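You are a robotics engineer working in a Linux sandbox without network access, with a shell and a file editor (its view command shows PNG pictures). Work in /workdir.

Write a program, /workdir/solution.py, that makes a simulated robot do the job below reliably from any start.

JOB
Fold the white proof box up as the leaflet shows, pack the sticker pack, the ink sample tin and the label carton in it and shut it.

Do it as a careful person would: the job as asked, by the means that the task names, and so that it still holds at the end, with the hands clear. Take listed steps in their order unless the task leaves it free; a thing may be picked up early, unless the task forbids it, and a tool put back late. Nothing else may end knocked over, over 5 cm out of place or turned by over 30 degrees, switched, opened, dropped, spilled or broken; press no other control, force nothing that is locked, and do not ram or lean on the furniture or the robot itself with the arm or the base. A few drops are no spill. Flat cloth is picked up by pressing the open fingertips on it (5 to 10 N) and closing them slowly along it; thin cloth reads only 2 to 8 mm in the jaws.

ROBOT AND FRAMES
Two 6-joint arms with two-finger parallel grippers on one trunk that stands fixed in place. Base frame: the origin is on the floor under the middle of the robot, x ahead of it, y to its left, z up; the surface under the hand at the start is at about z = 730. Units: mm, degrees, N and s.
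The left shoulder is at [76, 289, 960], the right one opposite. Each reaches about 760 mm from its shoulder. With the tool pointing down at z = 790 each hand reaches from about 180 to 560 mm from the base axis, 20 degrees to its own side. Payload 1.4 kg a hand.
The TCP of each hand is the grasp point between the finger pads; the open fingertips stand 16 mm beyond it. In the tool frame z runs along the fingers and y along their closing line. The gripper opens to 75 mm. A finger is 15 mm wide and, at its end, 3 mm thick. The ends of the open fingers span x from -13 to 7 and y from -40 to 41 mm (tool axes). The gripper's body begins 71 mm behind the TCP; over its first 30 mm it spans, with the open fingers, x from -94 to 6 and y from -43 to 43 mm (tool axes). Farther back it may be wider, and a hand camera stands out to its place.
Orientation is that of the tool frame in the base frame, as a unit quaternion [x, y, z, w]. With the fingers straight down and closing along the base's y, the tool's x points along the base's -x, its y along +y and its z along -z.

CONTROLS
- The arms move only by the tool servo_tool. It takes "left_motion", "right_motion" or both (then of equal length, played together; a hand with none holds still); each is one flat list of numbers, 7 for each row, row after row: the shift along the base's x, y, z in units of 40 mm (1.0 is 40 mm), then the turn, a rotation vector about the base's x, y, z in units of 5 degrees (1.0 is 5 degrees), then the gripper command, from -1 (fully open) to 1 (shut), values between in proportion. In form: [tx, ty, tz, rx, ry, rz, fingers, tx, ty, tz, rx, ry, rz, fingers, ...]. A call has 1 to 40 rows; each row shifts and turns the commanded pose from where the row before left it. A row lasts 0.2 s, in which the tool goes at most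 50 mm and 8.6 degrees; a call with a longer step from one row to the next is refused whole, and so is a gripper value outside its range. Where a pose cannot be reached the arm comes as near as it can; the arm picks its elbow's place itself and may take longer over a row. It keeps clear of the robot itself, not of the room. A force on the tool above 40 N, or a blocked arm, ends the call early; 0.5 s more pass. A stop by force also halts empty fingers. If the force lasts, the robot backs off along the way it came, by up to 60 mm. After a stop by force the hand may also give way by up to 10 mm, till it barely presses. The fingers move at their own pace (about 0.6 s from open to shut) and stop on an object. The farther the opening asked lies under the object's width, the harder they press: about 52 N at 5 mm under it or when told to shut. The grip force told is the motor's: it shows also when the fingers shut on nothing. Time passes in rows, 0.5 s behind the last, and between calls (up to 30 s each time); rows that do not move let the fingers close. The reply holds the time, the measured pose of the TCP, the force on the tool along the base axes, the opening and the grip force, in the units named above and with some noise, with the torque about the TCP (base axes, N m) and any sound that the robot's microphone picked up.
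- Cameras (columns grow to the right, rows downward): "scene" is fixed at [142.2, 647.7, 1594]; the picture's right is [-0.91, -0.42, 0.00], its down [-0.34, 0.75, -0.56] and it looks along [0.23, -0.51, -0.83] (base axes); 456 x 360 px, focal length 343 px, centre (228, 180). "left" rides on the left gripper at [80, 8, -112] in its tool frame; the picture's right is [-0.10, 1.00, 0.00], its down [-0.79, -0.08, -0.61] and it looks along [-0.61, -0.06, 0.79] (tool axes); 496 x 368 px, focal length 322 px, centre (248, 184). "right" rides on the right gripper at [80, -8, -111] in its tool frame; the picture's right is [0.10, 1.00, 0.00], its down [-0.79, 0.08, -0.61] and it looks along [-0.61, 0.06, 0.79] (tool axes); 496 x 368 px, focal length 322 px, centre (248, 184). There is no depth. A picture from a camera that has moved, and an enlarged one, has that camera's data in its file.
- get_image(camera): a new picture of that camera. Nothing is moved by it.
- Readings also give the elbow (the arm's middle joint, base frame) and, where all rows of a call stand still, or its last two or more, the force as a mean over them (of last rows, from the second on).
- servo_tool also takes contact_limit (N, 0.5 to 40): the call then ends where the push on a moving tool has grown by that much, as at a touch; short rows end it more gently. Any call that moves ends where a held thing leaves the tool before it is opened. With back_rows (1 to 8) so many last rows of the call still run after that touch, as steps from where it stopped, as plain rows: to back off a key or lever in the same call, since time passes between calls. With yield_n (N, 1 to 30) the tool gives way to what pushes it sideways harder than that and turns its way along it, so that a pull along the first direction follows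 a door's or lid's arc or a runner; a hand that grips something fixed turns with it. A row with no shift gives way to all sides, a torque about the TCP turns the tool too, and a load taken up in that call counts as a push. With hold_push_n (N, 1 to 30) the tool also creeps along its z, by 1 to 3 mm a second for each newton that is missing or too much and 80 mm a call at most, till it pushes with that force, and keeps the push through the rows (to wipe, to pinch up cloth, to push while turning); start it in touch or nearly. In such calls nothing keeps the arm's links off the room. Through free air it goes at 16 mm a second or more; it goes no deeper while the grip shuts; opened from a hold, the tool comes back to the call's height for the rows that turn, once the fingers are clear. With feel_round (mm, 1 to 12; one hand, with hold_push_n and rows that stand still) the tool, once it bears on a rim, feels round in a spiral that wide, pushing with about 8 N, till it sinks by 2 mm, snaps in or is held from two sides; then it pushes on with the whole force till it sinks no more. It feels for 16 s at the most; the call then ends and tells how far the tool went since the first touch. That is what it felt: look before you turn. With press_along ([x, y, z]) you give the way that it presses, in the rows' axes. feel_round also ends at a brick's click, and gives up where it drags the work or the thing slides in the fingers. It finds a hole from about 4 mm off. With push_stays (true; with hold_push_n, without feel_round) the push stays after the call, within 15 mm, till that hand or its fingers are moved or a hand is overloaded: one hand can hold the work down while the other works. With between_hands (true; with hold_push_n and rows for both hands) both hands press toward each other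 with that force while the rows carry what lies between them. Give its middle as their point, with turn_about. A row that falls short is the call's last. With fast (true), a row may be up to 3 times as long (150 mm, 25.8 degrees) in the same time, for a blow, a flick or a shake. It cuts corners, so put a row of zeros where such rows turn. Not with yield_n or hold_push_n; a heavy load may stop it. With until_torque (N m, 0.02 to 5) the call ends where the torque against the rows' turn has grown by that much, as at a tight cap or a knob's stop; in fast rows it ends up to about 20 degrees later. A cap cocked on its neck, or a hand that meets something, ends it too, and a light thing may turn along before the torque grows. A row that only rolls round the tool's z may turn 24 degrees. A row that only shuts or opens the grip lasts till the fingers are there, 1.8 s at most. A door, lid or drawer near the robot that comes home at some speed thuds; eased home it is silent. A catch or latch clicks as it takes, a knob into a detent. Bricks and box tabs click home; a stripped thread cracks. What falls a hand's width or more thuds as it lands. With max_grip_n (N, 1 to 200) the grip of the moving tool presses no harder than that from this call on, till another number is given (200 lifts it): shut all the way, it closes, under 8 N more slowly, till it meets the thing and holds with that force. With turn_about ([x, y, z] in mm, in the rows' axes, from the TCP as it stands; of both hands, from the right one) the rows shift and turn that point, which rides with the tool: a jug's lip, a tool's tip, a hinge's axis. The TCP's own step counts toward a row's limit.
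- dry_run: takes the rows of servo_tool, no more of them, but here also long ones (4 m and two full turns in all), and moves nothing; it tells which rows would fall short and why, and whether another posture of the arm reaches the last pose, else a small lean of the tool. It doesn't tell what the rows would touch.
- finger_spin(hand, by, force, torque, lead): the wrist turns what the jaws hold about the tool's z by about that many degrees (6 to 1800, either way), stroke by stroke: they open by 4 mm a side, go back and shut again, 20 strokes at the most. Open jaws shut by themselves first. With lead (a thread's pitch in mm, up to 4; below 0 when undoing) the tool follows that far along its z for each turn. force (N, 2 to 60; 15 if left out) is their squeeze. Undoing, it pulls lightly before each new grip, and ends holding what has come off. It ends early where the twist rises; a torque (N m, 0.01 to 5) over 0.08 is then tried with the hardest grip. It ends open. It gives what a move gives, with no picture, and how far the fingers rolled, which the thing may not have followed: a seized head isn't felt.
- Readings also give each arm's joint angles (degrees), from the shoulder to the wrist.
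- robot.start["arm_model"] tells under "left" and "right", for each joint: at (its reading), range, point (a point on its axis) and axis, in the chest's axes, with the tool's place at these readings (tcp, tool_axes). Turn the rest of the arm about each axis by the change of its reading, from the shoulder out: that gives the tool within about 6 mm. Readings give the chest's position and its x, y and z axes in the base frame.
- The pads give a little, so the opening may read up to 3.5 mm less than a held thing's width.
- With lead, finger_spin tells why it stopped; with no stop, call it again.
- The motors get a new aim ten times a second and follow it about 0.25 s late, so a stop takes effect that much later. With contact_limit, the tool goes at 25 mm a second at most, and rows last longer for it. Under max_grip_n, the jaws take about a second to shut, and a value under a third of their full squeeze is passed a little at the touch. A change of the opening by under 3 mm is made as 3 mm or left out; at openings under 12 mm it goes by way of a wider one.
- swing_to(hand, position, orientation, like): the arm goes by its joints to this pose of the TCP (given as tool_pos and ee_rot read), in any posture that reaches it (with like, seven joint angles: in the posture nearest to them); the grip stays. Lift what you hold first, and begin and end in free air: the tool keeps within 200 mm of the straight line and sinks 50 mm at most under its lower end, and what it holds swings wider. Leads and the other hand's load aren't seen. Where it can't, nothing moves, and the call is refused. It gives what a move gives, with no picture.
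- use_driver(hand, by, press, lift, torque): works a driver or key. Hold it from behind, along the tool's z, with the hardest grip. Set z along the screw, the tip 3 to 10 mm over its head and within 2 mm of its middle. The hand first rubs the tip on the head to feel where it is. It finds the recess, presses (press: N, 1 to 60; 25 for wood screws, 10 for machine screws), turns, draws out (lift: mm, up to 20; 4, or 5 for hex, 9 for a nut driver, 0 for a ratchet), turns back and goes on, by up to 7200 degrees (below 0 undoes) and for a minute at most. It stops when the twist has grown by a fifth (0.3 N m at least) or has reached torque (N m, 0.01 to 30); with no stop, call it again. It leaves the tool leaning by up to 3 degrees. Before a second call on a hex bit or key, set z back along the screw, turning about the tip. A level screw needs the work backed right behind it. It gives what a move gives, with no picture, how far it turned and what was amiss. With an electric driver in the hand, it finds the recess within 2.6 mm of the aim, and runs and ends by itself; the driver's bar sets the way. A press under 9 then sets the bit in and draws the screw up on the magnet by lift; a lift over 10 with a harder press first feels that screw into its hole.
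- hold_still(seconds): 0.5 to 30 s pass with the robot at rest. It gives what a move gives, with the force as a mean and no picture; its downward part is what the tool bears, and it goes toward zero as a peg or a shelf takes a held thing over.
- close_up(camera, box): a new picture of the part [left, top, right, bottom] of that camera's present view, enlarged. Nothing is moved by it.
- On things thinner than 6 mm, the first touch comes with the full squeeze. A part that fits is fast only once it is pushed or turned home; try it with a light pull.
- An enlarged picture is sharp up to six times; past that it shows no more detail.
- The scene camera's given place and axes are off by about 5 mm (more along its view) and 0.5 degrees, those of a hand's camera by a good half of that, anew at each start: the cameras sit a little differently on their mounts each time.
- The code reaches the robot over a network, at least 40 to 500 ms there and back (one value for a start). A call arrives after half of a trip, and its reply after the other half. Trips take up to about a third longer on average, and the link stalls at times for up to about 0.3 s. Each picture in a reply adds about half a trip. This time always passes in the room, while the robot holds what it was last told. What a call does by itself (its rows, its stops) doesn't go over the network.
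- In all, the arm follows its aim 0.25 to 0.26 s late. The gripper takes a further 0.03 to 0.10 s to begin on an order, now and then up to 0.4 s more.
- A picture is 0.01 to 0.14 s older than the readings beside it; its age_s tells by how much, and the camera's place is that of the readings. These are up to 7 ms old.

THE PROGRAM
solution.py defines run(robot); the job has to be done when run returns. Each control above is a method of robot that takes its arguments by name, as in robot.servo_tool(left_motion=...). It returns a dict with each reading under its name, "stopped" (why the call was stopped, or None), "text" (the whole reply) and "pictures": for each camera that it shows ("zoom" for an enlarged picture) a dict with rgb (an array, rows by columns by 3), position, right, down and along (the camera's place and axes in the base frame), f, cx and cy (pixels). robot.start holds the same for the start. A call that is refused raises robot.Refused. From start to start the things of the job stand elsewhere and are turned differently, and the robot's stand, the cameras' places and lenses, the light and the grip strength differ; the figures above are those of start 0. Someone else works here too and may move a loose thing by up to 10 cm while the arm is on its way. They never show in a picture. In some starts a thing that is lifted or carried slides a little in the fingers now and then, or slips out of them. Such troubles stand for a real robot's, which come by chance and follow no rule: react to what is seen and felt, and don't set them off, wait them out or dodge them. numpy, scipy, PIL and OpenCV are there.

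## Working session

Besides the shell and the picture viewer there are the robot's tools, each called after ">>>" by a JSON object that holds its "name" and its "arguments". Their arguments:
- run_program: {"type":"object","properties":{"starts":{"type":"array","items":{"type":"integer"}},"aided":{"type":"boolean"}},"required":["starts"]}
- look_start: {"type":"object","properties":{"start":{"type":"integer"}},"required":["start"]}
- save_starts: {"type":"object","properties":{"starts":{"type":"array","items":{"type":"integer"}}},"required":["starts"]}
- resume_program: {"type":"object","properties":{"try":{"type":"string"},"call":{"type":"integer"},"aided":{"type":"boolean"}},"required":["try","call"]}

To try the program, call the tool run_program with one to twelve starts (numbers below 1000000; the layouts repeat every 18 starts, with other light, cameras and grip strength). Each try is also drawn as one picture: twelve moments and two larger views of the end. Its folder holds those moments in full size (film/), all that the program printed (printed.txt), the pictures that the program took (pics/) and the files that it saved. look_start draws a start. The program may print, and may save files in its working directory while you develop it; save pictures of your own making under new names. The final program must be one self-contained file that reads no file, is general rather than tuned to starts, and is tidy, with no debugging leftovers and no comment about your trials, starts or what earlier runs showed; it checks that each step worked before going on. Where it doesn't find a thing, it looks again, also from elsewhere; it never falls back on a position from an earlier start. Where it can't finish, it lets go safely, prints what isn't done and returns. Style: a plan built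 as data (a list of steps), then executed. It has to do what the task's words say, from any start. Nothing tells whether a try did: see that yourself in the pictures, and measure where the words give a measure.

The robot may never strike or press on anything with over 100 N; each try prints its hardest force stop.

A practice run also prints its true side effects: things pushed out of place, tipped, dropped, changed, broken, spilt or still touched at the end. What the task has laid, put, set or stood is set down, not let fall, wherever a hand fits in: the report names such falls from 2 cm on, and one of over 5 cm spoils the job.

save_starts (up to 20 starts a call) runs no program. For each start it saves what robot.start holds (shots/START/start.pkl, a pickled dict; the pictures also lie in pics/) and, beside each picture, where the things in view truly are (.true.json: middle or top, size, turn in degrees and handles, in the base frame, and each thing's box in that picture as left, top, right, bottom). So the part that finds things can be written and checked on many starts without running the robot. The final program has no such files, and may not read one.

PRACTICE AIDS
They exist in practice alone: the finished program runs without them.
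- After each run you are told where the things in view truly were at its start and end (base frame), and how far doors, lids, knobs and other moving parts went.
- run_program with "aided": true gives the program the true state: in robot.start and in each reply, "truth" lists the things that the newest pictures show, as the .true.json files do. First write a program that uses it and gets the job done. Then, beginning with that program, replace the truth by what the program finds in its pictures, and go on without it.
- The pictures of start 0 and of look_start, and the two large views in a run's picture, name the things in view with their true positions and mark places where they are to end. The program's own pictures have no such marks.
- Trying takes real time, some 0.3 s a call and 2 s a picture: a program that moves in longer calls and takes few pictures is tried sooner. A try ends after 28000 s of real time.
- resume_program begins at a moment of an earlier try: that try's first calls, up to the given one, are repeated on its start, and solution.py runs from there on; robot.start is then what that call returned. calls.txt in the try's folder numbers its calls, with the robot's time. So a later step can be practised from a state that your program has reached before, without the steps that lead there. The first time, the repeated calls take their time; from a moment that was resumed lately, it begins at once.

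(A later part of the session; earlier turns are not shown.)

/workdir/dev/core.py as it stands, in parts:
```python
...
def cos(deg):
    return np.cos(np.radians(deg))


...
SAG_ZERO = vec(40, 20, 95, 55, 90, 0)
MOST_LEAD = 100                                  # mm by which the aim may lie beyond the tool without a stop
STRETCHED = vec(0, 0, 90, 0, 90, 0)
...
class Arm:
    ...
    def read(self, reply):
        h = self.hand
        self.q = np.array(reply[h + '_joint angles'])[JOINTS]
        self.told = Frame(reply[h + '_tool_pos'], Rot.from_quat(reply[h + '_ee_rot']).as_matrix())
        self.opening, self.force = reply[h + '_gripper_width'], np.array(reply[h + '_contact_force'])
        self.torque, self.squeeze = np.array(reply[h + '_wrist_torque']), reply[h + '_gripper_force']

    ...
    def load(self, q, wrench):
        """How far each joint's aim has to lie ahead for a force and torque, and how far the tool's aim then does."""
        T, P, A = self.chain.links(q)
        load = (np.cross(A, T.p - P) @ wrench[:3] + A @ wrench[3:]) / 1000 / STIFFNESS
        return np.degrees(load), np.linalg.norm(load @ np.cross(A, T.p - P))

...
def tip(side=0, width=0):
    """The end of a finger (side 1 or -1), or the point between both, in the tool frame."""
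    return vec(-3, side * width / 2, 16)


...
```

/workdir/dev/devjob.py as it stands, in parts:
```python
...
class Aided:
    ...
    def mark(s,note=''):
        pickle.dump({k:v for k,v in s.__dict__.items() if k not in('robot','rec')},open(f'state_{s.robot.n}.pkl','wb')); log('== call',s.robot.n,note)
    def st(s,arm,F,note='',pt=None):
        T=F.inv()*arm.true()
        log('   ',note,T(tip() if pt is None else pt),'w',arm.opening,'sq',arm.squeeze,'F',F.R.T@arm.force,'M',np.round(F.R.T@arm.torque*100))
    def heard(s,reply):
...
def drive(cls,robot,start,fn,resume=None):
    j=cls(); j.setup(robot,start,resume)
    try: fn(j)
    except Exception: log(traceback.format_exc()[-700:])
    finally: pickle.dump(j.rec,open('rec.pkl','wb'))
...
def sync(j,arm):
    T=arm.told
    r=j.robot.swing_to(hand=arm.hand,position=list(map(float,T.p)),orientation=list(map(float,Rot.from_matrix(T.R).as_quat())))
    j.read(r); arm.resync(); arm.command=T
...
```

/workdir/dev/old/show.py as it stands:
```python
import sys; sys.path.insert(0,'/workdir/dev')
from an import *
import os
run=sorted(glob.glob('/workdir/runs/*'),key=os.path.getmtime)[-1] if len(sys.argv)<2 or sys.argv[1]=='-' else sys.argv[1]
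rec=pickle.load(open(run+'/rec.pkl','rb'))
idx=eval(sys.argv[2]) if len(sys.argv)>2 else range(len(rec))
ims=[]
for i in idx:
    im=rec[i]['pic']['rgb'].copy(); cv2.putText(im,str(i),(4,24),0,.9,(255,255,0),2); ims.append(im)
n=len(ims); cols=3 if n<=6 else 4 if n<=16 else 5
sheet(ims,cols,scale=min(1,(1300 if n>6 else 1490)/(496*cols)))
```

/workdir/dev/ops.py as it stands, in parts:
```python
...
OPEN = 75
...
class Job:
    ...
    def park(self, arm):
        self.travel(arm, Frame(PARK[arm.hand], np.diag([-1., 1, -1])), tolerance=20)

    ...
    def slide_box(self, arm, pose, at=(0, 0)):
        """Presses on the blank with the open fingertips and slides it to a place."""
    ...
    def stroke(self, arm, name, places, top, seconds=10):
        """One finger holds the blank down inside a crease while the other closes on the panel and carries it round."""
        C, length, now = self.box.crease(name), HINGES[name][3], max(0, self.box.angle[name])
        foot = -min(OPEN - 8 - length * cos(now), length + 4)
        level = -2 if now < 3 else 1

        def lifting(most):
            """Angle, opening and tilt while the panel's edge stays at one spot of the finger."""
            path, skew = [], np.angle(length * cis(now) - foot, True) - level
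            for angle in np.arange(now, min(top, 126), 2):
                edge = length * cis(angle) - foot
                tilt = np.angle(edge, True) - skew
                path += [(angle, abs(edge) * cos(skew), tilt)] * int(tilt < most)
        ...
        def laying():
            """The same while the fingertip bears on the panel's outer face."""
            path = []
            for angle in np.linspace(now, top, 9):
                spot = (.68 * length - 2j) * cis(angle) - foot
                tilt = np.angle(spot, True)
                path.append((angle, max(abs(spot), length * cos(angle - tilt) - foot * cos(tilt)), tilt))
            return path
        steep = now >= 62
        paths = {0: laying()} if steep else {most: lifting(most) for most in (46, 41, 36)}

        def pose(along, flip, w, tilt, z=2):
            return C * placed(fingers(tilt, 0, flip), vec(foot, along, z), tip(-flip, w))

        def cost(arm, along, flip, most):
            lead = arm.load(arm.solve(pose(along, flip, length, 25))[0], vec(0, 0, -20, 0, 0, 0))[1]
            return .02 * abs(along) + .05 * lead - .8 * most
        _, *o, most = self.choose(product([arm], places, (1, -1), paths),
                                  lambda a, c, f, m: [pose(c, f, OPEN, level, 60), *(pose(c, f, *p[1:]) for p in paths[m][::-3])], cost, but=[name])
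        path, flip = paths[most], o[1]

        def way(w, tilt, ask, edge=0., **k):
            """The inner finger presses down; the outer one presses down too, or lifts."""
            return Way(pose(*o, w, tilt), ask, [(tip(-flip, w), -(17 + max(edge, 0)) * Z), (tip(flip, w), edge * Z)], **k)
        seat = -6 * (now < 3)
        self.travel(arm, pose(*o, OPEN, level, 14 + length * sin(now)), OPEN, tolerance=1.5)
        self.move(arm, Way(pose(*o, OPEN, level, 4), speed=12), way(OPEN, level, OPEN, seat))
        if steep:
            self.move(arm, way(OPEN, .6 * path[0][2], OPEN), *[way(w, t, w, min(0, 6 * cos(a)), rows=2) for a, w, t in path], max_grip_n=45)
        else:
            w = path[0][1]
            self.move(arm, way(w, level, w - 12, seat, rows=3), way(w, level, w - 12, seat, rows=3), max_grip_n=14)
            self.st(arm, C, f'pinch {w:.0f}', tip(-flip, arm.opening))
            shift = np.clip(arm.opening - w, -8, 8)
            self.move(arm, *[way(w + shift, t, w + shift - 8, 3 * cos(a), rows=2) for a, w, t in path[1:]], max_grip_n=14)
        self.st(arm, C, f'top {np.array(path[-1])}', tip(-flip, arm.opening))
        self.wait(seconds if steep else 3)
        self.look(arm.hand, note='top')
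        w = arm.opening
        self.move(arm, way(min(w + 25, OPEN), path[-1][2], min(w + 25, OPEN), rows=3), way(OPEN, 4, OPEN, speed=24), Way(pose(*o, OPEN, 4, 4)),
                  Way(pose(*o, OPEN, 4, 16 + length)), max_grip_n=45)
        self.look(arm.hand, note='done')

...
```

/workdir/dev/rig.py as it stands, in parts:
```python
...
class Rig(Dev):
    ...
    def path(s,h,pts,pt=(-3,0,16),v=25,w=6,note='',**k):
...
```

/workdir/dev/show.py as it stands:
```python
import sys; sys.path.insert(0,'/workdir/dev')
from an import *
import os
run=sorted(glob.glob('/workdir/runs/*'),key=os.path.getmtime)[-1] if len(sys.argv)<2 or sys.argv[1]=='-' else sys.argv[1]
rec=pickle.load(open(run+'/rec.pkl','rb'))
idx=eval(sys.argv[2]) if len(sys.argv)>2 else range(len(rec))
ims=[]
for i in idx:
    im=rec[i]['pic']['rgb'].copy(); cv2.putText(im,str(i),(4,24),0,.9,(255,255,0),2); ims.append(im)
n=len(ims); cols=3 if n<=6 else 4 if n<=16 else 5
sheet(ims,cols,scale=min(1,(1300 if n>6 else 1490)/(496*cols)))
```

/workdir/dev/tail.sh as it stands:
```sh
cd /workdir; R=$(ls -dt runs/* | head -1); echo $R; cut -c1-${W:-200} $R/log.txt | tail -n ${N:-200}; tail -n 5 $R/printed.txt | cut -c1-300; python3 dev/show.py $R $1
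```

>>> {"name": "resume_program", "arguments": {"try": "057_start13", "call": 253, "aided": true}}

```text
start 13: the program ran to its end; ended at 520 s after 39 calls; force stops 0; side effects: none; picture: runs/060_start13/film.png
truly, at the start (base frame, mm): white proof box middle [362.0, 59.0, 731.0], turned -11.0 degrees; sticker pack middle [306.0, -268.0, 749.0], turned -82.0 degrees; white proof box inside top [362.0, 61.0, 733.0], turned -11.0 degrees; ink sample tin middle [394.0, -265.0, 753.0], turned -85.0 degrees; label carton middle [483.0, -249.0, 752.0], turned -89.0 degrees; white proof box left side middle [247.0, 81.0, 731.0], turned to 0.0 degrees (shut 90.0, open 0.0); proofs board middle [398.0, -260.0, 737.0], turned -85.0 degrees; white proof box left front ear middle [226.0, -29.0, 731.0], turned to -0.0 degrees (shut 90.0, open 0.0); white proof box front wall middle [340.0, -51.0, 731.0], turned to -0.0 degrees (shut 90.0, open 0.0); white proof box inner wall middle [330.0, -106.0, 731.0], turned to -0.0 degrees (shut 90.0, open 0.0); white proof box wall top middle [335.0, -79.0, 731.0], turned to -0.0 degrees (shut 90.0, open 0.0); white proof box left back ear middle [269.0, 190.0, 731.0], turned to 0.0 degrees (shut 90.0, open 0.0); white proof box back wall middle [383.0, 169.0, 731.0], turned to -0.0 degrees (shut 90.0, open 0.0); white proof box right side middle [476.0, 37.0, 731.0], turned to 0.0 degrees (shut 90.0, open 0.0); white proof box right front ear middle [455.0, -74.0, 731.0], turned to -0.0 degrees (shut 90.0, open 0.0); white proof box right back ear middle [497.0, 146.0, 731.0], turned to 0.0 degrees (shut 90.0, open 0.0)
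truly, at the end (base frame, mm): white proof box middle [368.0, 177.0, 732.0], turned -8.0 degrees; sticker pack middle [306.0, -268.0, 749.0], turned -82.0 degrees; white proof box inside top [368.0, 179.0, 733.0], turned -8.0 degrees; ink sample tin middle [394.0, -265.0, 753.0], turned -85.0 degrees; label carton middle [483.0, -249.0, 752.0], turned -89.0 degrees; white proof box left lid wing middle [295.0, 412.0, 733.0], turned to 5.0 degrees (shut 90.0, open 0.0); white proof box lid middle [400.0, 393.0, 731.0], turned to 0.0 degrees (shut 90.0, open 0.0); white proof box lid flap middle [415.0, 494.0, 732.0], turned to 0.1 degrees (shut 90.0, open 0.0); white proof box left back ear middle [318.0, 272.0, 757.0], turned to 83.6 degrees (shut 90.0, open 0.0); white proof box back wall middle [384.0, 287.0, 732.0], turned to -0.0 degrees (shut 90.0, open 0.0); white proof box right lid wing middle [506.0, 381.0, 732.0], turned to 1.4 degrees (shut 90.0, open 0.0); white proof box right back ear middle [444.0, 254.0, 757.0], turned to 81.0 degrees (shut 90.0, open 0.0); white proof box left side middle [277.0, 190.0, 757.0], turned to 89.4 degrees (shut 90.0, open 0.0); white proof box right side middle [459.0, 164.0, 757.0], turned to 89.4 degrees (shut 90.0, open 0.0); white proof box wall top middle [356.0, 94.0, 782.0], turned to 89.9 degrees (shut 90.0, open 0.0); white proof box front wall middle [356.0, 91.0, 757.0], turned to 89.4 degrees (shut 90.0, open 0.0)
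truly, parts that move: white proof box left side turns from 90 (shut) to 0 (open) degrees: 0 at the start, 0 to 89.4 on the way, 89.4 at the end; white proof box left front ear turns from 90 (shut) to 0 (open) degrees: -0 at the start, -0 to -0 on the way, -0 at the end; white proof box front wall turns from 90 (shut) to 0 (open) degrees: -0 at the start, -0 to 89.4 on the way, 89.4 at the end; white proof box inner wall turns from 90 (shut) to 0 (open) degrees: -0 at the start, -0 to -0 on the way, -0 at the end; white proof box wall top turns from 90 (shut) to 0 (open) degrees: -0 at the start, -0 to 89.9 on the way, 89.9 at the end; white proof box left back ear turns from 90 (shut) to 0 (open) degrees: 0 at the start, 0 to 83.6 on the way, 83.6 at the end; white proof box back wall turns from 90 (shut) to 0 (open) degrees: -0 at the start, -0.1 to -0 on the way, -0 at the end; white proof box right side turns from 90 (shut) to 0 (open) degrees: 0 at the start, 0 to 89.4 on the way, 89.4 at the end
```

```bash
cd /workdir; W=190 sh dev/tail.sh | sed -E 's/ z 73[12].0 tilt 0//; s/ +/ /g'
```

```text
runs/060_start13
0 down A [-26.9 1.3 -3.7] B [46.3 1.3 -7.1] tilt -2.7 w 73.3 sq 0.1 F [ 3.1 1.3 23.1] M [-3. 95. -6.] ang 0.3 [367.9 176.8 -7.9]
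1 pinch A [-27.3 2.2 -3.9] B [33.7 2.2 -7.6] tilt -3.4 w 61.1 sq 13.8 F [-0. -1.1 21.8] M [-2. 69. 1.] ang 0.5 [367.9 176.8 -7.9]
2 t0 A [-26.4 2.4 -2. ] B [34.4 2.5 -2.7] tilt -0.7 w 60.8 sq 14.0 F [ 4.2 2. 13.5] M [-5. 64. 1.] ang 4.2 [367.9 176.8 -7.9]
3 t3 A [-26.1 2.1 -2.1] B [34.6 2. 0.1] tilt 2.1 w 60.8 sq 12.8 F [-0. 0.2 14.5] M [ 2. 70. -3.] ang 8.2 [367.9 176.8 -7.9]
4 t6 A [-26.6 1.8 -1.8] B [33.7 1.8 3.3] tilt 4.9 w 60.5 sq 11.6 F [ 3.6 0.6 14.1] M [-2. 73. -9.] ang 12.6 [367.9 176.8 -7.9]
5 t10 A [-25.3 0.9 -1.9] B [25.9 0.7 5.9] tilt 8.6 w 51.8 sq 0.0 F [ 2. 1.6 12.8] M [-7. 42. 6.] ang 1.4 [368. 176.8 -8.2]
6 t15 A [-26. 1.6 -2. ] B [24.1 1.6 9.8] tilt 13.2 w 51.5 sq 0.0 F [ 1.2 1. 13.2] M [ 2. 39. -1.] ang 1.4 [368. 176.8 -8.2]
7 t21 A [-26.5 1.4 -2.4] B [22.2 1.5 14.2] tilt 18.9 w 51.5 sq 0.1 F [ 0.8 2.4 13.8] M [ 2. 42. 2.] ang 1.4 [368. 176.8 -8.2]
8 down A [-7. -2.9 -1.4] B [54.4 -3.1 -2. ] tilt -0.6 w 61.4 sq 0.1 F [ 1.3 0.2 20.5] M [ 8. 62. -2.] ang 0.1 [368. 176.8 -8.2]
9 pinch A [-6.6 -1.8 -1.8] B [48.3 -1.9 -2.6] tilt -0.8 w 55.0 sq 14.8 F [ 2.4 -1.2 19.7] M [10. 69. 4.] ang 0.4 [368. 177.2 -8.2]
10 t0 A [-4. -1.7 -0.6] B [48.2 -1.9 1.6] tilt 2.4 w 52.2 sq 8.6 F [ 0.3 0.2 13. ] M [ 7. 38. 1.] ang 4.9 [368. 177.2 -8.2]
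11 t3 A [-3.4 -1.4 -0.7] B [47.9 -1.6 4. ] tilt 5.2 w 51.5 sq 13.0 F [ 1.2 -0.9 12.9] M [ 4. 52. -1.] ang 8.4 [368. 177.2 -8.2]
12 t6 A [-4.2 -1.8 -0.4] B [46.6 -1.9 6.6] tilt 7.9 w 51.2 sq 11.2 F [ 3.6 -0.4 13.7] M [ 8. 57. 0.] ang 11.9 [368. 177.2 -8.2]
13 t10 A [-3.7 -1.7 -0.2] B [46.1 -1.8 10.1] tilt 11.7 w 50.9 sq 9.3 F [ 3.1 0.3 13.6] M [ 7. 52. -1.] ang 16.7 [368. 177.2 -8.2]
14 t15 A [-1.5 -3. 0.5] B [37.7 -2.8 12.3] tilt 16.7 w 41.0 sq 0.0 F [ 0.6 0.1 13.4] M [ 2. 20. 5.] ang 5.0 [367.9 177.3 -8.4]
15 t21 A [-2.4 -3. 1. ] B [35.2 -2.9 16.3] tilt 22.1 w 40.6 sq 0.0 F [ 1.9 0.3 13.5] M [ 5. 25. 1.] ang 5.0 [367.9 177.3 -8.4]
```

View /tmp/m.png

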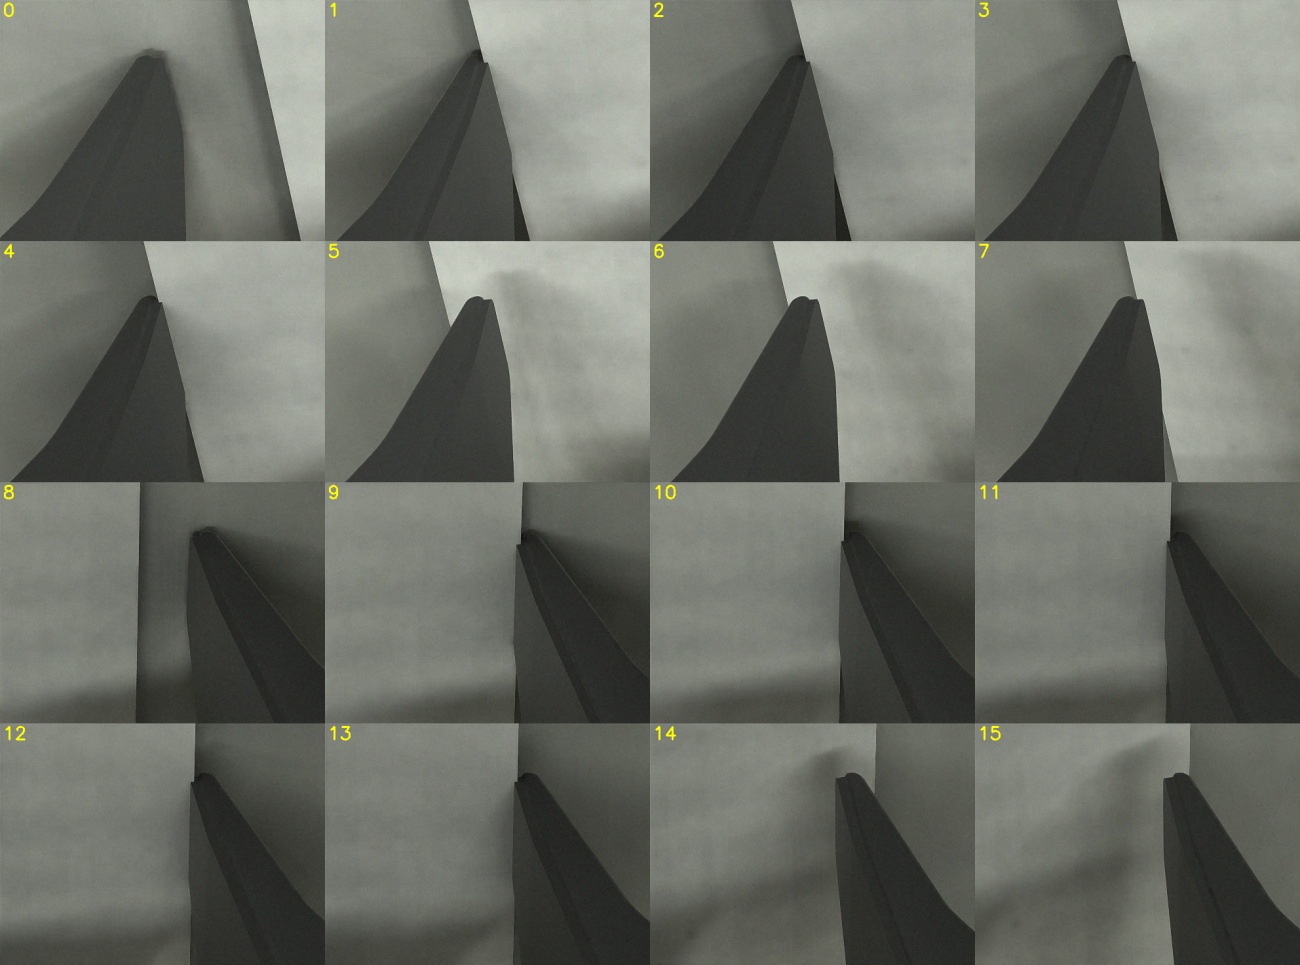

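```bash
cd /workdir; python3 - <<'E'
s=open('dev/ops.py').read()
s=s.replace("paths = {0: laying()} if steep else {most: lifting(most) for most in (46, 41, 36)}","flat = now < 12\n        paths = {0: laying()} if steep else {most: lifting(most) for most in ((28,) if flat else (46, 41, 36))}\n        grip, press = (20, 26) if flat else (10, 20)")
s=s.replace("[(tip(-flip, w), -(17 + max(edge, 0)) * Z), (tip(flip, w), edge * Z)]","[(tip(-flip, w), -(press + max(edge, 0)) * Z), (tip(flip, w), edge * Z - pull * C.R[:, 0])]")
s=s.replace("def way(w, tilt, ask, edge=0., **k):","def way(w, tilt, ask, edge=0., pull=0, **k):")
s=s.replace("way(w, level, w - 12, seat, rows=3), way(w, level, w - 12, seat, rows=3), max_grip_n=14)","*[way(w, level, w - 14, seat, 4 * flat, rows=3)] * 2, max_grip_n=grip)")
s=s.replace("way(w + shift, t, w + shift - 8, 3 * cos(a), rows=2) for a, w, t in path[1:]], max_grip_n=14)","way(w + shift, t, max(path[-1][1] + shift - 8, 12), 5 * cos(a), 4 * flat, rows=2) for a, w, t in path[1:]], max_grip_n=grip)")
s=s.replace("way(OPEN, level, OPEN, seat))","way(OPEN, level, OPEN, seat))").replace("seat = -6 * (now < 3)","seat = -3 * flat").replace("level = -2 if now < 3 else 1","level = -2 if now < 12 else 1")
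open('dev/ops.py','w').write(s)
s=open('dev/core.py').read()
s=s.replace("MOST_LEAD = 100 ","MOST_LEAD = 170 ")
open('dev/core.py','w').write(s)
E
cat > solution.py <<'E'
import sys
sys.path.insert(0,'/workdir/dev')
from devjob import *
def run(robot): drive(J,robot,13,go,('057_start13',253))
def go(j):
    L,R=j.arms['left'],j.arms['right']
    for n,r in (('right lid wing',95),('left lid wing',95),('lid flap',102)):
        for _ in range(6):
            if j.box.angle[n]>r-4: break
            j.stroke(L,n,(-20,0,20),r/.59)
        j.mark()
E
cat > dev/t.sh <<'E'
W=${W:-150} sh /workdir/dev/tail.sh $1 | grep -v -e "  zoom" -e "dry every" | sed -E 's/ z 73[12].0 tilt 0//; s/ +/ /g; s/\[ /[/g'
E
python3 dev/mock.py 13 | grep -v dry | uniq
```

```text
   choose 12 left (0, -1, 28)
== call 307 
   choose 12 left (0, 1, 28)
== call 361 
   choose 12 left (0, 1, 28)
== call 415 
```

>>> {"name": "resume_program", "arguments": {"try": "057_start13", "call": 253, "aided": true}}

```text
start 13: the program ran to its end; ended at 850 s after 212 calls; force stops 0; side effects: none; picture: runs/061_start13/film.png
truly, at the start (base frame, mm): white proof box middle [362.0, 59.0, 731.0], turned -11.0 degrees; sticker pack middle [306.0, -268.0, 749.0], turned -82.0 degrees; white proof box inside top [362.0, 61.0, 733.0], turned -11.0 degrees; ink sample tin middle [394.0, -265.0, 753.0], turned -85.0 degrees; label carton middle [483.0, -249.0, 752.0], turned -89.0 degrees; white proof box left side middle [247.0, 81.0, 731.0], turned to 0.0 degrees (shut 90.0, open 0.0); proofs board middle [398.0, -260.0, 737.0], turned -85.0 degrees; white proof box left front ear middle [226.0, -29.0, 731.0], turned to -0.0 degrees (shut 90.0, open 0.0); white proof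 box front wall middle [340.0, -51.0, 731.0], turned to -0.0 degrees (shut 90.0, open 0.0); white proof box inner wall middle [330.0, -106.0, 731.0], turned to -0.0 degrees (shut 90.0, open 0.0); white proof box wall top middle [335.0, -79.0, 731.0], turned to -0.0 degrees (shut 90.0, open 0.0); white proof box left back ear middle [269.0, 190.0, 731.0], turned to 0.0 degrees (shut 90.0, open 0.0); white proof box back wall middle [383.0, 169.0, 731.0], turned to -0.0 degrees (shut 90.0, open 0.0); white proof box right side middle [476.0, 37.0, 731.0], turned to 0.0 degrees (shut 90.0, open 0.0); white proof box right front ear middle [455.0, -74.0, 731.0], turned to -0.0 degrees (shut 90.0, open 0.0); white proof box right back ear middle [497.0, 146.0, 731.0], turned to 0.0 degrees (shut 90.0, open 0.0)
truly, at the end (base frame, mm): white proof box middle [358.0, 101.0, 732.0], turned -5.0 degrees; sticker pack middle [306.0, -268.0, 749.0], turned -82.0 degrees; white proof box inside top [359.0, 103.0, 733.0], turned -5.0 degrees; ink sample tin middle [394.0, -265.0, 753.0], turned -85.0 degrees; label carton middle [483.0, -249.0, 752.0], turned -89.0 degrees; white proof box lid flap middle [387.0, 420.0, 732.0], turned to 0.8 degrees (shut 90.0, open 0.0); white proof box lid middle [378.0, 319.0, 731.0], turned to -0.0 degrees (shut 90.0, open 0.0); white proof box right lid wing middle [484.0, 312.0, 734.0], turned to 7.7 degrees (shut 90.0, open 0.0); white proof box left lid wing middle [273.0, 331.0, 734.0], turned to 7.7 degrees (shut 90.0, open 0.0); white proof box back wall middle [369.0, 213.0, 731.0], turned to -0.0 degrees (shut 90.0, open 0.0); white proof box right back ear middle [430.0, 183.0, 757.0], turned to 80.9 degrees (shut 90.0, open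 0.0); white proof box left back ear middle [303.0, 193.0, 757.0], turned to 83.5 degrees (shut 90.0, open 0.0); white proof box right side middle [450.0, 93.0, 757.0], turned to 89.3 degrees (shut 90.0, open 0.0); white proof box left side middle [267.0, 109.0, 757.0], turned to 89.3 degrees (shut 90.0, open 0.0); white proof box wall top middle [351.0, 18.0, 782.0], turned to 89.8 degrees (shut 90.0, open 0.0); white proof box front wall middle [351.0, 15.0, 757.0], turned to 89.4 degrees (shut 90.0, open 0.0)
truly, parts that move: white proof box left side turns from 90 (shut) to 0 (open) degrees: 0 at the start, 0 to 89.4 on the way, 89.3 at the end; white proof box left front ear turns from 90 (shut) to 0 (open) degrees: -0 at the start, -0 to -0 on the way, -0 at the end; white proof box front wall turns from 90 (shut) to 0 (open) degrees: -0 at the start, -0 to 89.4 on the way, 89.4 at the end; white proof box inner wall turns from 90 (shut) to 0 (open) degrees: -0 at the start, -0 to -0 on the way, -0 at the end; white proof box wall top turns from 90 (shut) to 0 (open) degrees: -0 at the start, -0 to 89.9 on the way, 89.8 at the end; white proof box left back ear turns from 90 (shut) to 0 (open) degrees: 0 at the start, 0 to 83.6 on the way, 83.5 at the end; white proof box back wall turns from 90 (shut) to 0 (open) degrees: -0 at the start, -0.1 to -0 on the way, -0 at the end; white proof box right side turns from 90 (shut) to 0 (open) degrees: 0 at the start, 0 to 89.4 on the way, 89.3 at the end
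```

```bash
cd /workdir; sh dev/t.sh
```

```text
runs/061_start13
 choose 12 left (0, -1, 28)
 pinch 67 [-31. 2.8 -5.8] w 61.4 sq 17.4 F [4.9 0.5 27. ] M [-3. 90. -7.]
 !! 259 stopped in row 14 (left hand): the arm was blocked (hand on something outside); the commanded pose is now the measured one
 top [48.3 61.4 27.8] [-19.1 1.8 1.2] w 49.0 sq 0.1 F [0.5 -0. 0.2] M [0. -8. 2.]
 pic0 top [367.3 176.4 -7.9] RW=6
 pic1 done [366. 176.7 -7.6] 
 choose 12 left (0, -1, 28)
 pinch 67 [-28. 4.6 -5.3] w 58.6 sq 20.7 F [3.6 1.1 26.1] M [-7. 75. 1.]
 !! 271 stopped in row 14 (left hand): the arm was blocked (hand on something outside); the commanded pose is now the measured one
 top [54.3 59.9 27.9] [-13.9 4.5 1.9] w 44.8 sq 0.0 F [-0. 0.2 0.1] M [-4. -10. 2.]
 pic2 top [363.1 176.1 -6.6] 
 pic3 done [362.1 176.1 -6.6] 
 choose 12 left (0, -1, 28)
 pinch 67 [-26.8 4.1 -5.4] w 57.3 sq 17.9 F [2.6 0.3 27. ] M [-1. 73. 1.]
 !! 283 stopped in row 14 (left hand): the arm was blocked (hand on something outside); the commanded pose is now the measured one
 top [54.9 59.8 27.9] [-14.3 4.4 1.1] w 43.5 sq 0.0 F [0.3 0. 1. ] M [-3. -4. 3.]
 pic4 top [358.1 175.9 -5.5] 
 pic5 done [357. 175.5 -5.2] 
 choose 12 left (0, -1, 28)
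 pinch 67 [-29.5 2.3 -4.7] w 60.2 sq 20.4 F [4.9 0. 24.3] M [-2. 73. -4.]
 !! 295 stopped in row 14 (left hand): the arm was blocked (hand on something outside); the commanded pose is now the measured one
 top [54.8 59.8 27.9] [-19.8 2.6 0.8] w 46.1 sq 0.1 F [0.7 0.3 0.9] M [-3. -11. 4.]
 pic6 top [352.1 175.3 -3.9] 
 pic7 done [351. 175. -4.2] 
 choose 12 left (0, -1, 28)
 pinch 67 [-27.5 4.1 -4.3] w 57.3 sq 17.9 F [2.6 1. 25.7] M [-7. 62. -2.]
 !! 307 stopped in row 14 (left hand): the arm was blocked (hand on something outside); the commanded pose is now the measured one
 top [55. 59.7 27.9] [-18.1 4.2 1.3] w 44.5 sq 0.1 F [0.1 0.3 0.5] M [-3. -7. 3.]
 pic8 top [346.1 174.2 -2.9] 
 pic9 done [345. 174.2 -2.6] 
 choose 12 left (0, -1, 28)
 pinch 67 [-27.5 5.7 -4.4] w 58.2 sq 20.4 F [4.2 -0.8 26.5] M [6. 75. -1.]
 !! 319 stopped in row 14 (left hand): the arm was blocked (hand on something outside); the commanded pose is now the measured one
 top [54.8 59.8 27.9] [-11.4 6.1 2.4] w 43.5 sq 0.2 F [1. 0.5 0.3] M [-2. -7. 1.]
 pic10 top [342.1 173.1 -1.3] RW=8
 pic11 done [342. 173.1 -1.1] 
== call 323 
 choose 12 left (0, 1, 28)
 !! 329 left hand out of reach, approached as far as the arm can: row 6 (row 6: the arm would meet the robot's body; short by 3.0 mm and 1.0 degrees)
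 pinch 67 [-21. -3.5 -0.5] w 66.9 sq 17.4 F [6.1 -0.1 17.8] M [4. 43. 2.]
 top [48.1 61.5 27.8] [-50.1 -7.7 0.6] w 54.4 sq 0.0 F [9. 0.8 14.7] M [9. 19. -14.]
 pic12 top [364.1 174.3 -3.4] 
 pic13 done [361. 176.2 -2.6] 
 choose 12 left (0, 1, 28)
 pinch 67 [-16.7 -3.4 -1.3] w 63.7 sq 19.6 F [5.3 -1.3 22.6] M [17. 74. 7.]
 top [48.4 61.4 27.9] [-17.2 -3.9 0.2] w 50.9 sq 0.1 F [8.8 1.5 18.3] M [10. 21. -1.]
 pic14 top [361.1 176.2 -2.9] LW=4
 pic15 done [361.1 176.2 -2.9] 
 choose 12 left (0, 1, 28)
 !! 353 left hand out of reach, approached as far as the arm can: row 10 (row 10: the arm would meet the robot's body; short by 6.0 mm and 1.0 degree
 pinch 67 [-14.1 -1.3 -1.1] w 61.1 sq 20.1 F [4. 0.3 23.1] M [5. 67. 5.]
 top [52.2 60.4 27.9] [-10.7 -1.2 0.4] w 47.0 sq 0.0 F [8.7 1.9 17.1] M [10. 13. 1.]
 pic16 top [362. 176.3 -3.7] 
 pic17 done [362. 176. -3.7] 
 choose 12 left (0, 1, 28)
 pinch 67 [-14.5 -2.3 -1.3] w 61.4 sq 20.7 F [4.8 -1.6 22.6] M [18. 70. 4.]
 top [52.4 60.4 27.9] [-13.1 -2.3 0.3] w 47.7 sq 0.0 F [7.8 1.7 17.5] M [8. 17. -1.]
 pic18 top [363.1 175.7 -4. ] LW=6
 pic19 done [363.1 175.7 -4. ] 
 choose 12 left (0, 1, 28)
 pinch 67 [-12.6 0.1 -1.5] w 60.2 sq 18.6 F [4.1 0.4 20.3] M [9. 58. 6.]
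 top [53.9 60. 27.9] [-9.8 -0.7 -0. ] w 46.7 sq 0.1 F [7.5 2.1 18.3] M [4. 16. -1.]
 pic20 top [363.9 175.8 -4.7] LW=7
 pic21 done [364. 175.4 -4.7] 
 choose 12 left (0, 1, 28)
 pinch 67 [-11.5 0.3 -1.8] w 58.9 sq 19.3 F [3.2 -2. 23.6] M [9. 72. 13.]
 top [55. 59.7 27.9] [-9.8 -0. 0.1] w 42.9 sq 0.1 F [7.9 1.6 17.7] M [12. 17. -4.]
 pic22 top [364.9 175. -5.8] LW=8
 pic23 done [364.9 175. -5.8] 
== call 393 
 choose 12 left (0, 1, 28)
 pinch 67 [-8.3 -24.7 -0.8] w 53.8 sq 0.0 F [3.1 -0.7 18.5] M [7. 55. -1.]
 top [48.2 61.4 27.5] [-20.2 -21.6 0.9] w 44.8 sq 0.0 F [5.7 -1.4 9.9] M [3. 4. -7.]
 pic24 top [364.9 165.9 -5.3] 
 pic25 done [364.1 161.9 -5.5] 
 choose 12 left (0, 1, 28)
 pinch 67 [-7.9 -26.4 -0.6] w 53.8 sq 0.0 F [4.2 -1.7 16.6] M [9. 53. -1.]
 top [48.1 61.4 27.5] [-19.8 -24.5 0.9] w 44.5 sq 0.1 F [5.4 -2.6 10.6] M [5. 14. -9.]
 pic26 top [363.1 153.9 -5.5] 
 pic27 done [363. 151.5 -5.2] 
 choose 12 left (0, 1, 28)
 pinch 67 [-10.1 -22.7 -0.8] w 54.4 sq 0.0 F [3.8 -1. 15.9] M [6. 50. 1.]
 top [48.1 61.4 27.5] [-22.3 -20.9 0.5] w 45.1 sq 0.1 F [5.1 0.6 11.1] M [2. 1. -6.]
 pic28 top [361.9 140.9 -5.3] 
 pic29 done [361.9 138.9 -5.3] 
 choose 12 left (0, 1, 28)
 pinch 67 [-10.8 -23.7 -1. ] w 54.1 sq 0.1 F [3.4 0.4 17.1] M [4. 48. -3.]
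 top [48.2 61.4 27.5] [-19.9 -22.8 1.1] w 45.4 sq 0.0 F [6. -1.7 11.2] M [-1. 15. -4.]
 pic30 top [361.1 129.8 -5. ] FL=1
 pic31 done [360.3 127.5 -5.2] 
 choose 12 left (0, 1, 28)
 pinch 67 [-13.3 -20.8 -1.1] w 53.1 sq 0.1 F [4.3 -1.4 18.6] M [9. 51. -4.]
 top [49. 61.2 27.5] [-19.7 -20.2 0.5] w 45.8 sq 0.1 F [5.5 -1.5 11.6] M [6. 7. -3.]
 pic32 top [360.1 118.8 -5. ] 
 pic33 done [358.9 114.9 -5.3] 
 choose 12 left (0, 1, 28)
 pinch 67 [-13.5 -19.8 -0.8] w 53.8 sq 0.1 F [3.5 -0.4 16.3] M [5. 49. -2.]
 top [48.6 61.3 27.5] [-22. -19.7 0.9] w 44.8 sq 0.0 F [6.1 -1.5 12. ] M [9. 17. -6.]
 pic34 top [359.1 103.8 -5. ] 
 pic35 done [358.3 101.5 -5.2] 
== call 465 
```

```bash
cd /workdir; python3 - <<'E'
s=open('solution.py').read()
old=open('runs/060_start13/solution.py').read()
old=old.replace("('057_start13',253)","('061_start13',465)")
old=old[:old.index("def go(j)")]+'''def go(j):
    L,R=j.arms['left'],j.arms['right']
    sync(j,L)
    test(j,L,'right lid wing',0,-1,24,[0,3,6,9,12,16],20,22)
    test(j,L,'left lid wing',0,1,24,[0,3,6,9,12,16],9,18)
'''
open('solution.py','w').write(old)
E
python3 dev/mock.py 13 | tail -1
```

```text
(no output)
```

>>> {"name": "resume_program", "arguments": {"try": "061_start13", "call": 465, "aided": true}}

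```text
start 13: the program ran to its end; ended at 889 s after 42 calls; force stops 0; side effects: none; picture: runs/062_start13/film.png
truly, at the start (base frame, mm): white proof box middle [362.0, 59.0, 731.0], turned -11.0 degrees; sticker pack middle [306.0, -268.0, 749.0], turned -82.0 degrees; white proof box inside top [362.0, 61.0, 733.0], turned -11.0 degrees; ink sample tin middle [394.0, -265.0, 753.0], turned -85.0 degrees; label carton middle [483.0, -249.0, 752.0], turned -89.0 degrees; white proof box left side middle [247.0, 81.0, 731.0], turned to 0.0 degrees (shut 90.0, open 0.0); proofs board middle [398.0, -260.0, 737.0], turned -85.0 degrees; white proof box left front ear middle [226.0, -29.0, 731.0], turned to -0.0 degrees (shut 90.0, open 0.0); white proof box front wall middle [340.0, -51.0, 731.0], turned to -0.0 degrees (shut 90.0, open 0.0); white proof box inner wall middle [330.0, -106.0, 731.0], turned to -0.0 degrees (shut 90.0, open 0.0); white proof box wall top middle [335.0, -79.0, 731.0], turned to -0.0 degrees (shut 90.0, open 0.0); white proof box left back ear middle [269.0, 190.0, 731.0], turned to 0.0 degrees (shut 90.0, open 0.0); white proof box back wall middle [383.0, 169.0, 731.0], turned to -0.0 degrees (shut 90.0, open 0.0); white proof box right side middle [476.0, 37.0, 731.0], turned to 0.0 degrees (shut 90.0, open 0.0); white proof box right front ear middle [455.0, -74.0, 731.0], turned to -0.0 degrees (shut 90.0, open 0.0); white proof box right back ear middle [497.0, 146.0, 731.0], turned to 0.0 degrees (shut 90.0, open 0.0)
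truly, at the end (base frame, mm): white proof box middle [359.0, 101.0, 732.0], turned -5.0 degrees; sticker pack middle [306.0, -268.0, 749.0], turned -82.0 degrees; white proof box inside top [359.0, 103.0, 733.0], turned -5.0 degrees; ink sample tin middle [394.0, -265.0, 753.0], turned -85.0 degrees; label carton middle [483.0, -249.0, 752.0], turned -89.0 degrees; white proof box left lid wing middle [273.0, 331.0, 735.0], turned to 10.2 degrees (shut 90.0, open 0.0); white proof box lid middle [379.0, 318.0, 731.0], turned to 0.0 degrees (shut 90.0, open 0.0); white proof box lid flap middle [388.0, 420.0, 732.0], turned to 0.8 degrees (shut 90.0, open 0.0); white proof box left back ear middle [303.0, 193.0, 757.0], turned to 83.5 degrees (shut 90.0, open 0.0); white proof box back wall middle [369.0, 212.0, 732.0], turned to -0.0 degrees (shut 90.0, open 0.0); white proof box right lid wing middle [485.0, 312.0, 735.0], turned to 11.2 degrees (shut 90.0, open 0.0); white proof box right back ear middle [431.0, 182.0, 757.0], turned to 80.9 degrees (shut 90.0, open 0.0); white proof box left side middle [267.0, 109.0, 757.0], turned to 89.3 degrees (shut 90.0, open 0.0); white proof box right side middle [450.0, 93.0, 757.0], turned to 89.3 degrees (shut 90.0, open 0.0); white proof box wall top middle [351.0, 18.0, 782.0], turned to 89.8 degrees (shut 90.0, open 0.0); white proof box front wall middle [351.0, 15.0, 757.0], turned to 89.4 degrees (shut 90.0, open 0.0)
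truly, parts that move: white proof box left side turns from 90 (shut) to 0 (open) degrees: 0 at the start, 0 to 89.4 on the way, 89.3 at the end; white proof box left front ear turns from 90 (shut) to 0 (open) degrees: -0 at the start, -0 to -0 on the way, -0 at the end; white proof box front wall turns from 90 (shut) to 0 (open) degrees: -0 at the start, -0 to 89.4 on the way, 89.4 at the end; white proof box inner wall turns from 90 (shut) to 0 (open) degrees: -0 at the start, -0 to -0 on the way, -0 at the end; white proof box wall top turns from 90 (shut) to 0 (open) degrees: -0 at the start, -0 to 89.9 on the way, 89.8 at the end; white proof box left back ear turns from 90 (shut) to 0 (open) degrees: 0 at the start, 0 to 83.6 on the way, 83.5 at the end; white proof box back wall turns from 90 (shut) to 0 (open) degrees: -0 at the start, -0.1 to -0 on the way, -0 at the end; white proof box right side turns from 90 (shut) to 0 (open) degrees: 0 at the start, 0 to 89.4 on the way, 89.3 at the end
```

```bash
cd /workdir; W=190 sh dev/t.sh
```

```text
runs/062_start13
0 down A [-26.5 2.6 -3.9] B [48.3 3.1 -7.2] tilt -2.6 w 74.9 sq 0.1 F [1.2 0.6 24.8] M [-8. 96. -5.] ang 7.7 [358.3 101.5 -5.2]
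1 pinch A [-28. 2.6 -4.6] B [32.4 3. -8.6] tilt -3.7 w 60.5 sq 20.3 F [2.9 -0.2 25.2] M [-5. 87. -11.] ang 7.8 [358.3 101.5 -5.2]
2 t0 A [-20.9 3.1 -3.1] B [33.5 3.4 -3.6] tilt -0.5 w 54.4 sq 14.7 F [-2. -1.6 18.1] M [-0. 45. -6.] ang 12.0 [358.1 101.5 -5. ]
3 t3 A [-20.6 3.6 -2.7] B [33.5 3.7 -0.4] tilt 2.4 w 54.1 sq 12.9 F [3.3 -0.3 16.8] M [7. 67. 0.] ang 16.2 [358.1 101.5 -5. ]
4 t6 A [-21. 2.9 -2.4] B [32.6 3.1 2.3] tilt 5.1 w 53.8 sq 11.3 F [2.8 0.1 17.2] M [3. 66. -7.] ang 19.8 [358.1 101.5 -5. ]
5 t9 A [-21.5 3.4 -2.4] B [31.7 3.6 5.3] tilt 8.3 w 53.8 sq 9.9 F [2.8 0.9 16.2] M [-1. 73. -16.] ang 24.3 [358.1 101.5 -5. ]
6 t12 A [-21.7 3.6 -2.4] B [30.4 3.8 7.9] tilt 11.2 w 53.1 sq 7.6 F [3.8 0. 15. ] M [-2. 62. 1.] ang 28.5 [358.1 101.5 -5. ]
7 t16 A [-22.5 3.2 -2.9] B [28.3 3.5 10.5] tilt 14.7 w 52.5 sq 4.8 F [3.7 -1.4 14.4] M [9. 62. -2.] ang 33.5 [358.1 101.5 -5. ]
8 down A [-15.8 -1.8 -2.1] B [57.8 -2. -2. ] tilt 0.1 w 73.6 sq 0.0 F [2.5 -0.4 23.6] M [-3. 88. 3.] ang 7.7 [358.1 101.1 -5. ]
9 pinch A [-15.2 -1.3 -2.3] B [47.8 -1.4 -2.9] tilt -0.5 w 63.0 sq 8.0 F [2.1 -2.1 22. ] M [4. 79. 5.] ang 7.8 [358.1 101.5 -5. ]
10 t0 A [-14.9 -1.5 -1.5] B [47.8 -1.5 0.4] tilt 1.8 w 62.7 sq 7.6 F [0.8 -0. 13.6] M [9. 59. 14.] ang 11.6 [358.1 101.5 -5. ]
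11 t3 A [-15.5 -1.3 -1.2] B [46.6 -1.3 4.4] tilt 5.2 w 62.4 sq 5.7 F [1. -1.2 16.3] M [5. 72. 4.] ang 17.0 [358.1 101.5 -5. ]
12 t6 A [-13.7 -1.4 -0.9] B [45.2 -1.6 7.8] tilt 8.4 w 59.5 sq 8.1 F [1.5 0.1 15.6] M [-1. 70. 9.] ang 22.1 [358.1 101.5 -5. ]
13 t9 A [-13.8 -1.3 -0.6] B [44.4 -1.4 10.5] tilt 10.8 w 59.2 sq 6.4 F [2.6 0.2 15. ] M [-1. 67. 7.] ang 25.8 [358.1 101.5 -5. ]
14 t12 A [-11.3 -2.1 -0.4] B [38.4 -2.4 12. ] tilt 14.0 w 51.2 sq 0.1 F [-1.8 -0.7 15.7] M [-2. 42. 1.] ang 10.2 [358.3 101.5 -5.2]
15 t16 A [-11.3 -2.2 -0.2] B [37.5 -2.3 15.2] tilt 17.5 w 51.2 sq 0.1 F [1.9 -1.1 15. ] M [-1. 42. 2.] ang 10.2 [358.3 101.5 -5.2]
```

View /tmp/m.png

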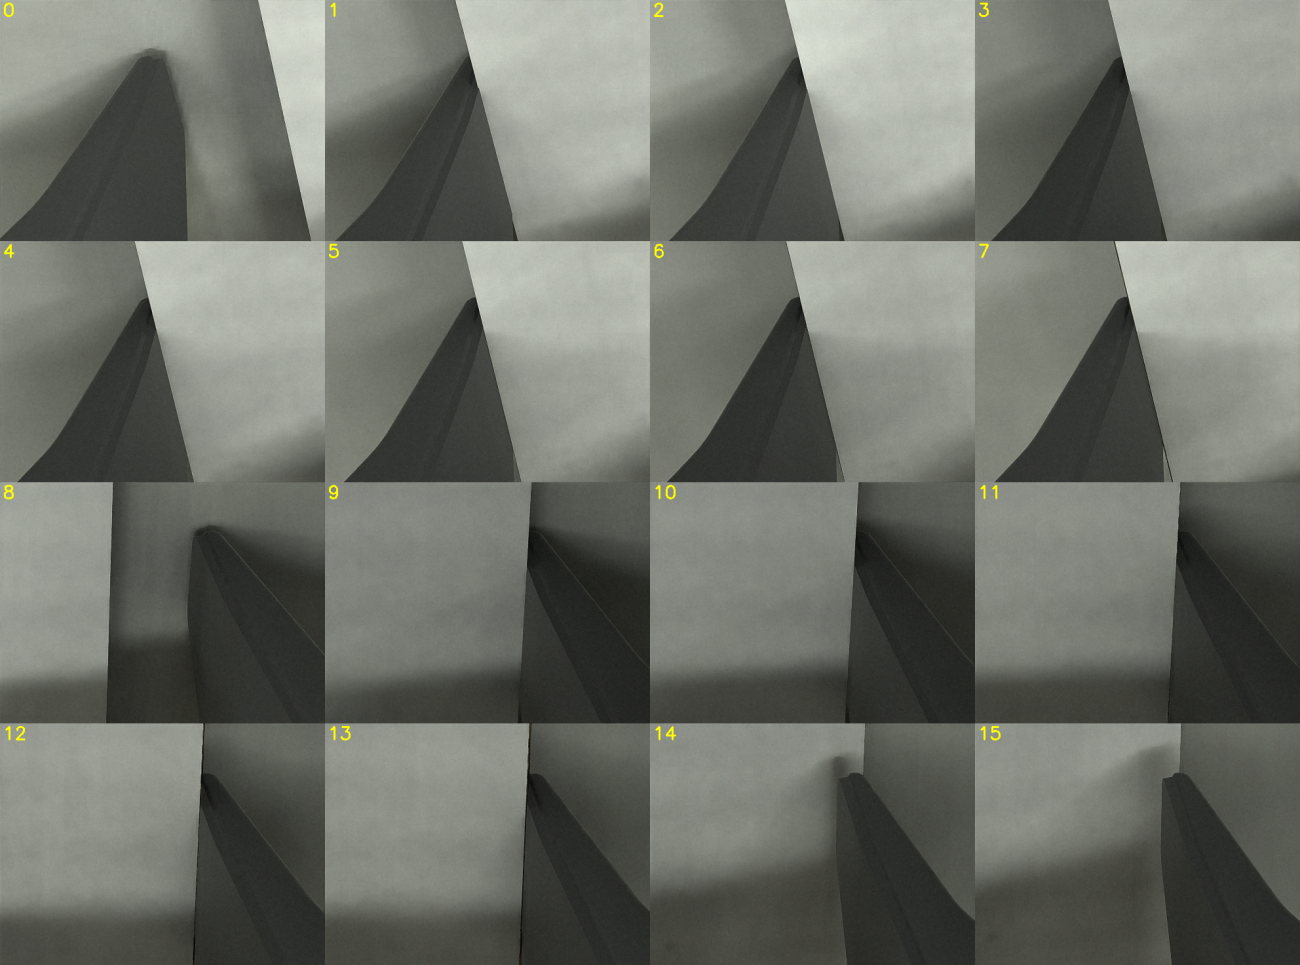

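```bash
cd /workdir; python3 - <<'E'
import sys,pickle
sys.path.insert(0,'dev')
from core import *
a=pickle.load(open('runs/052_start13/state_248.pkl','rb'))['arms']['right']; b=pickle.load(open('runs/057_start13/state_253.pkl','rb'))['arms']['right']
print(a.told.p,b.told.p)
s=open('dev/ops.py').read()
s=s.replace("grip, press = (20, 26) if flat else (10, 20)","grip, press = (12, 20) if flat else (9, 20)")
s=s.replace("w - 14, seat, 4 * flat, rows=3)]","length - 14, seat, 2 * flat, rows=3)]")
s=s.replace("max(path[-1][1] + shift - 8, 12), 5 * cos(a), 4 * flat, rows=2)","min(path[-1][1], length) - 14, 4 * cos(a), 2 * flat, rows=2)")
s=s.replace("((28,) if flat else (46, 41, 36))","(46, 41, 36)")
open('dev/ops.py','w').write(s)
s=open('dev/devjob.py').read()
s=s.replace("'w',arm.opening,'sq',arm.squeeze,'F',F.R.T@arm.force,'M',np.round(F.R.T@arm.torque*100))","'w',arm.opening,'sq',arm.squeeze,'F',F.R.T@arm.force,'lead %.0f'%np.linalg.norm(arm.command.p-arm.told.p))")
open('dev/devjob.py','w').write(s)
E
sed -n 249,254p runs/057_start13/calls.txt | cut -c1-300
cat > solution.py <<'E'
import sys
sys.path.insert(0,'/workdir/dev')
from devjob import *
def run(robot): drive(J,robot,13,go,('057_start13',253))
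def go(j):
    L,R=j.arms['left'],j.arms['right']
    j.park(R)
    j.slide_box(L,(395,190,-5),(0,215)); j.mark()
    for n,r in (('right lid wing',95),('left lid wing',95),('lid flap',102)):
        for _ in range(6):
            if j.box.angle[n]>r-4: break
            j.stroke(L,n,(-20,0,20),r/.59)
        j.mark()
E
python3 dev/mock.py 13 | grep -v dry | uniq
```

```text
[ 246.2 -505.2  900.2] [ -47.9 -502.4  896.7]
249 477.2 s swing_to
250 478.0 s swing_to
251 479.8 s servo_tool
252 482.9 s servo_tool
253 483.7 s swing_to
254 483.9 s dry_run
   choose 12 left (30, 0)
== call 259 
   choose 12 left (0, -1, 46)
== call 313 
   choose 11.7 left (20, 1, 41)
== call 367 
   choose 12 left (0, 1, 46)
== call 421 
```

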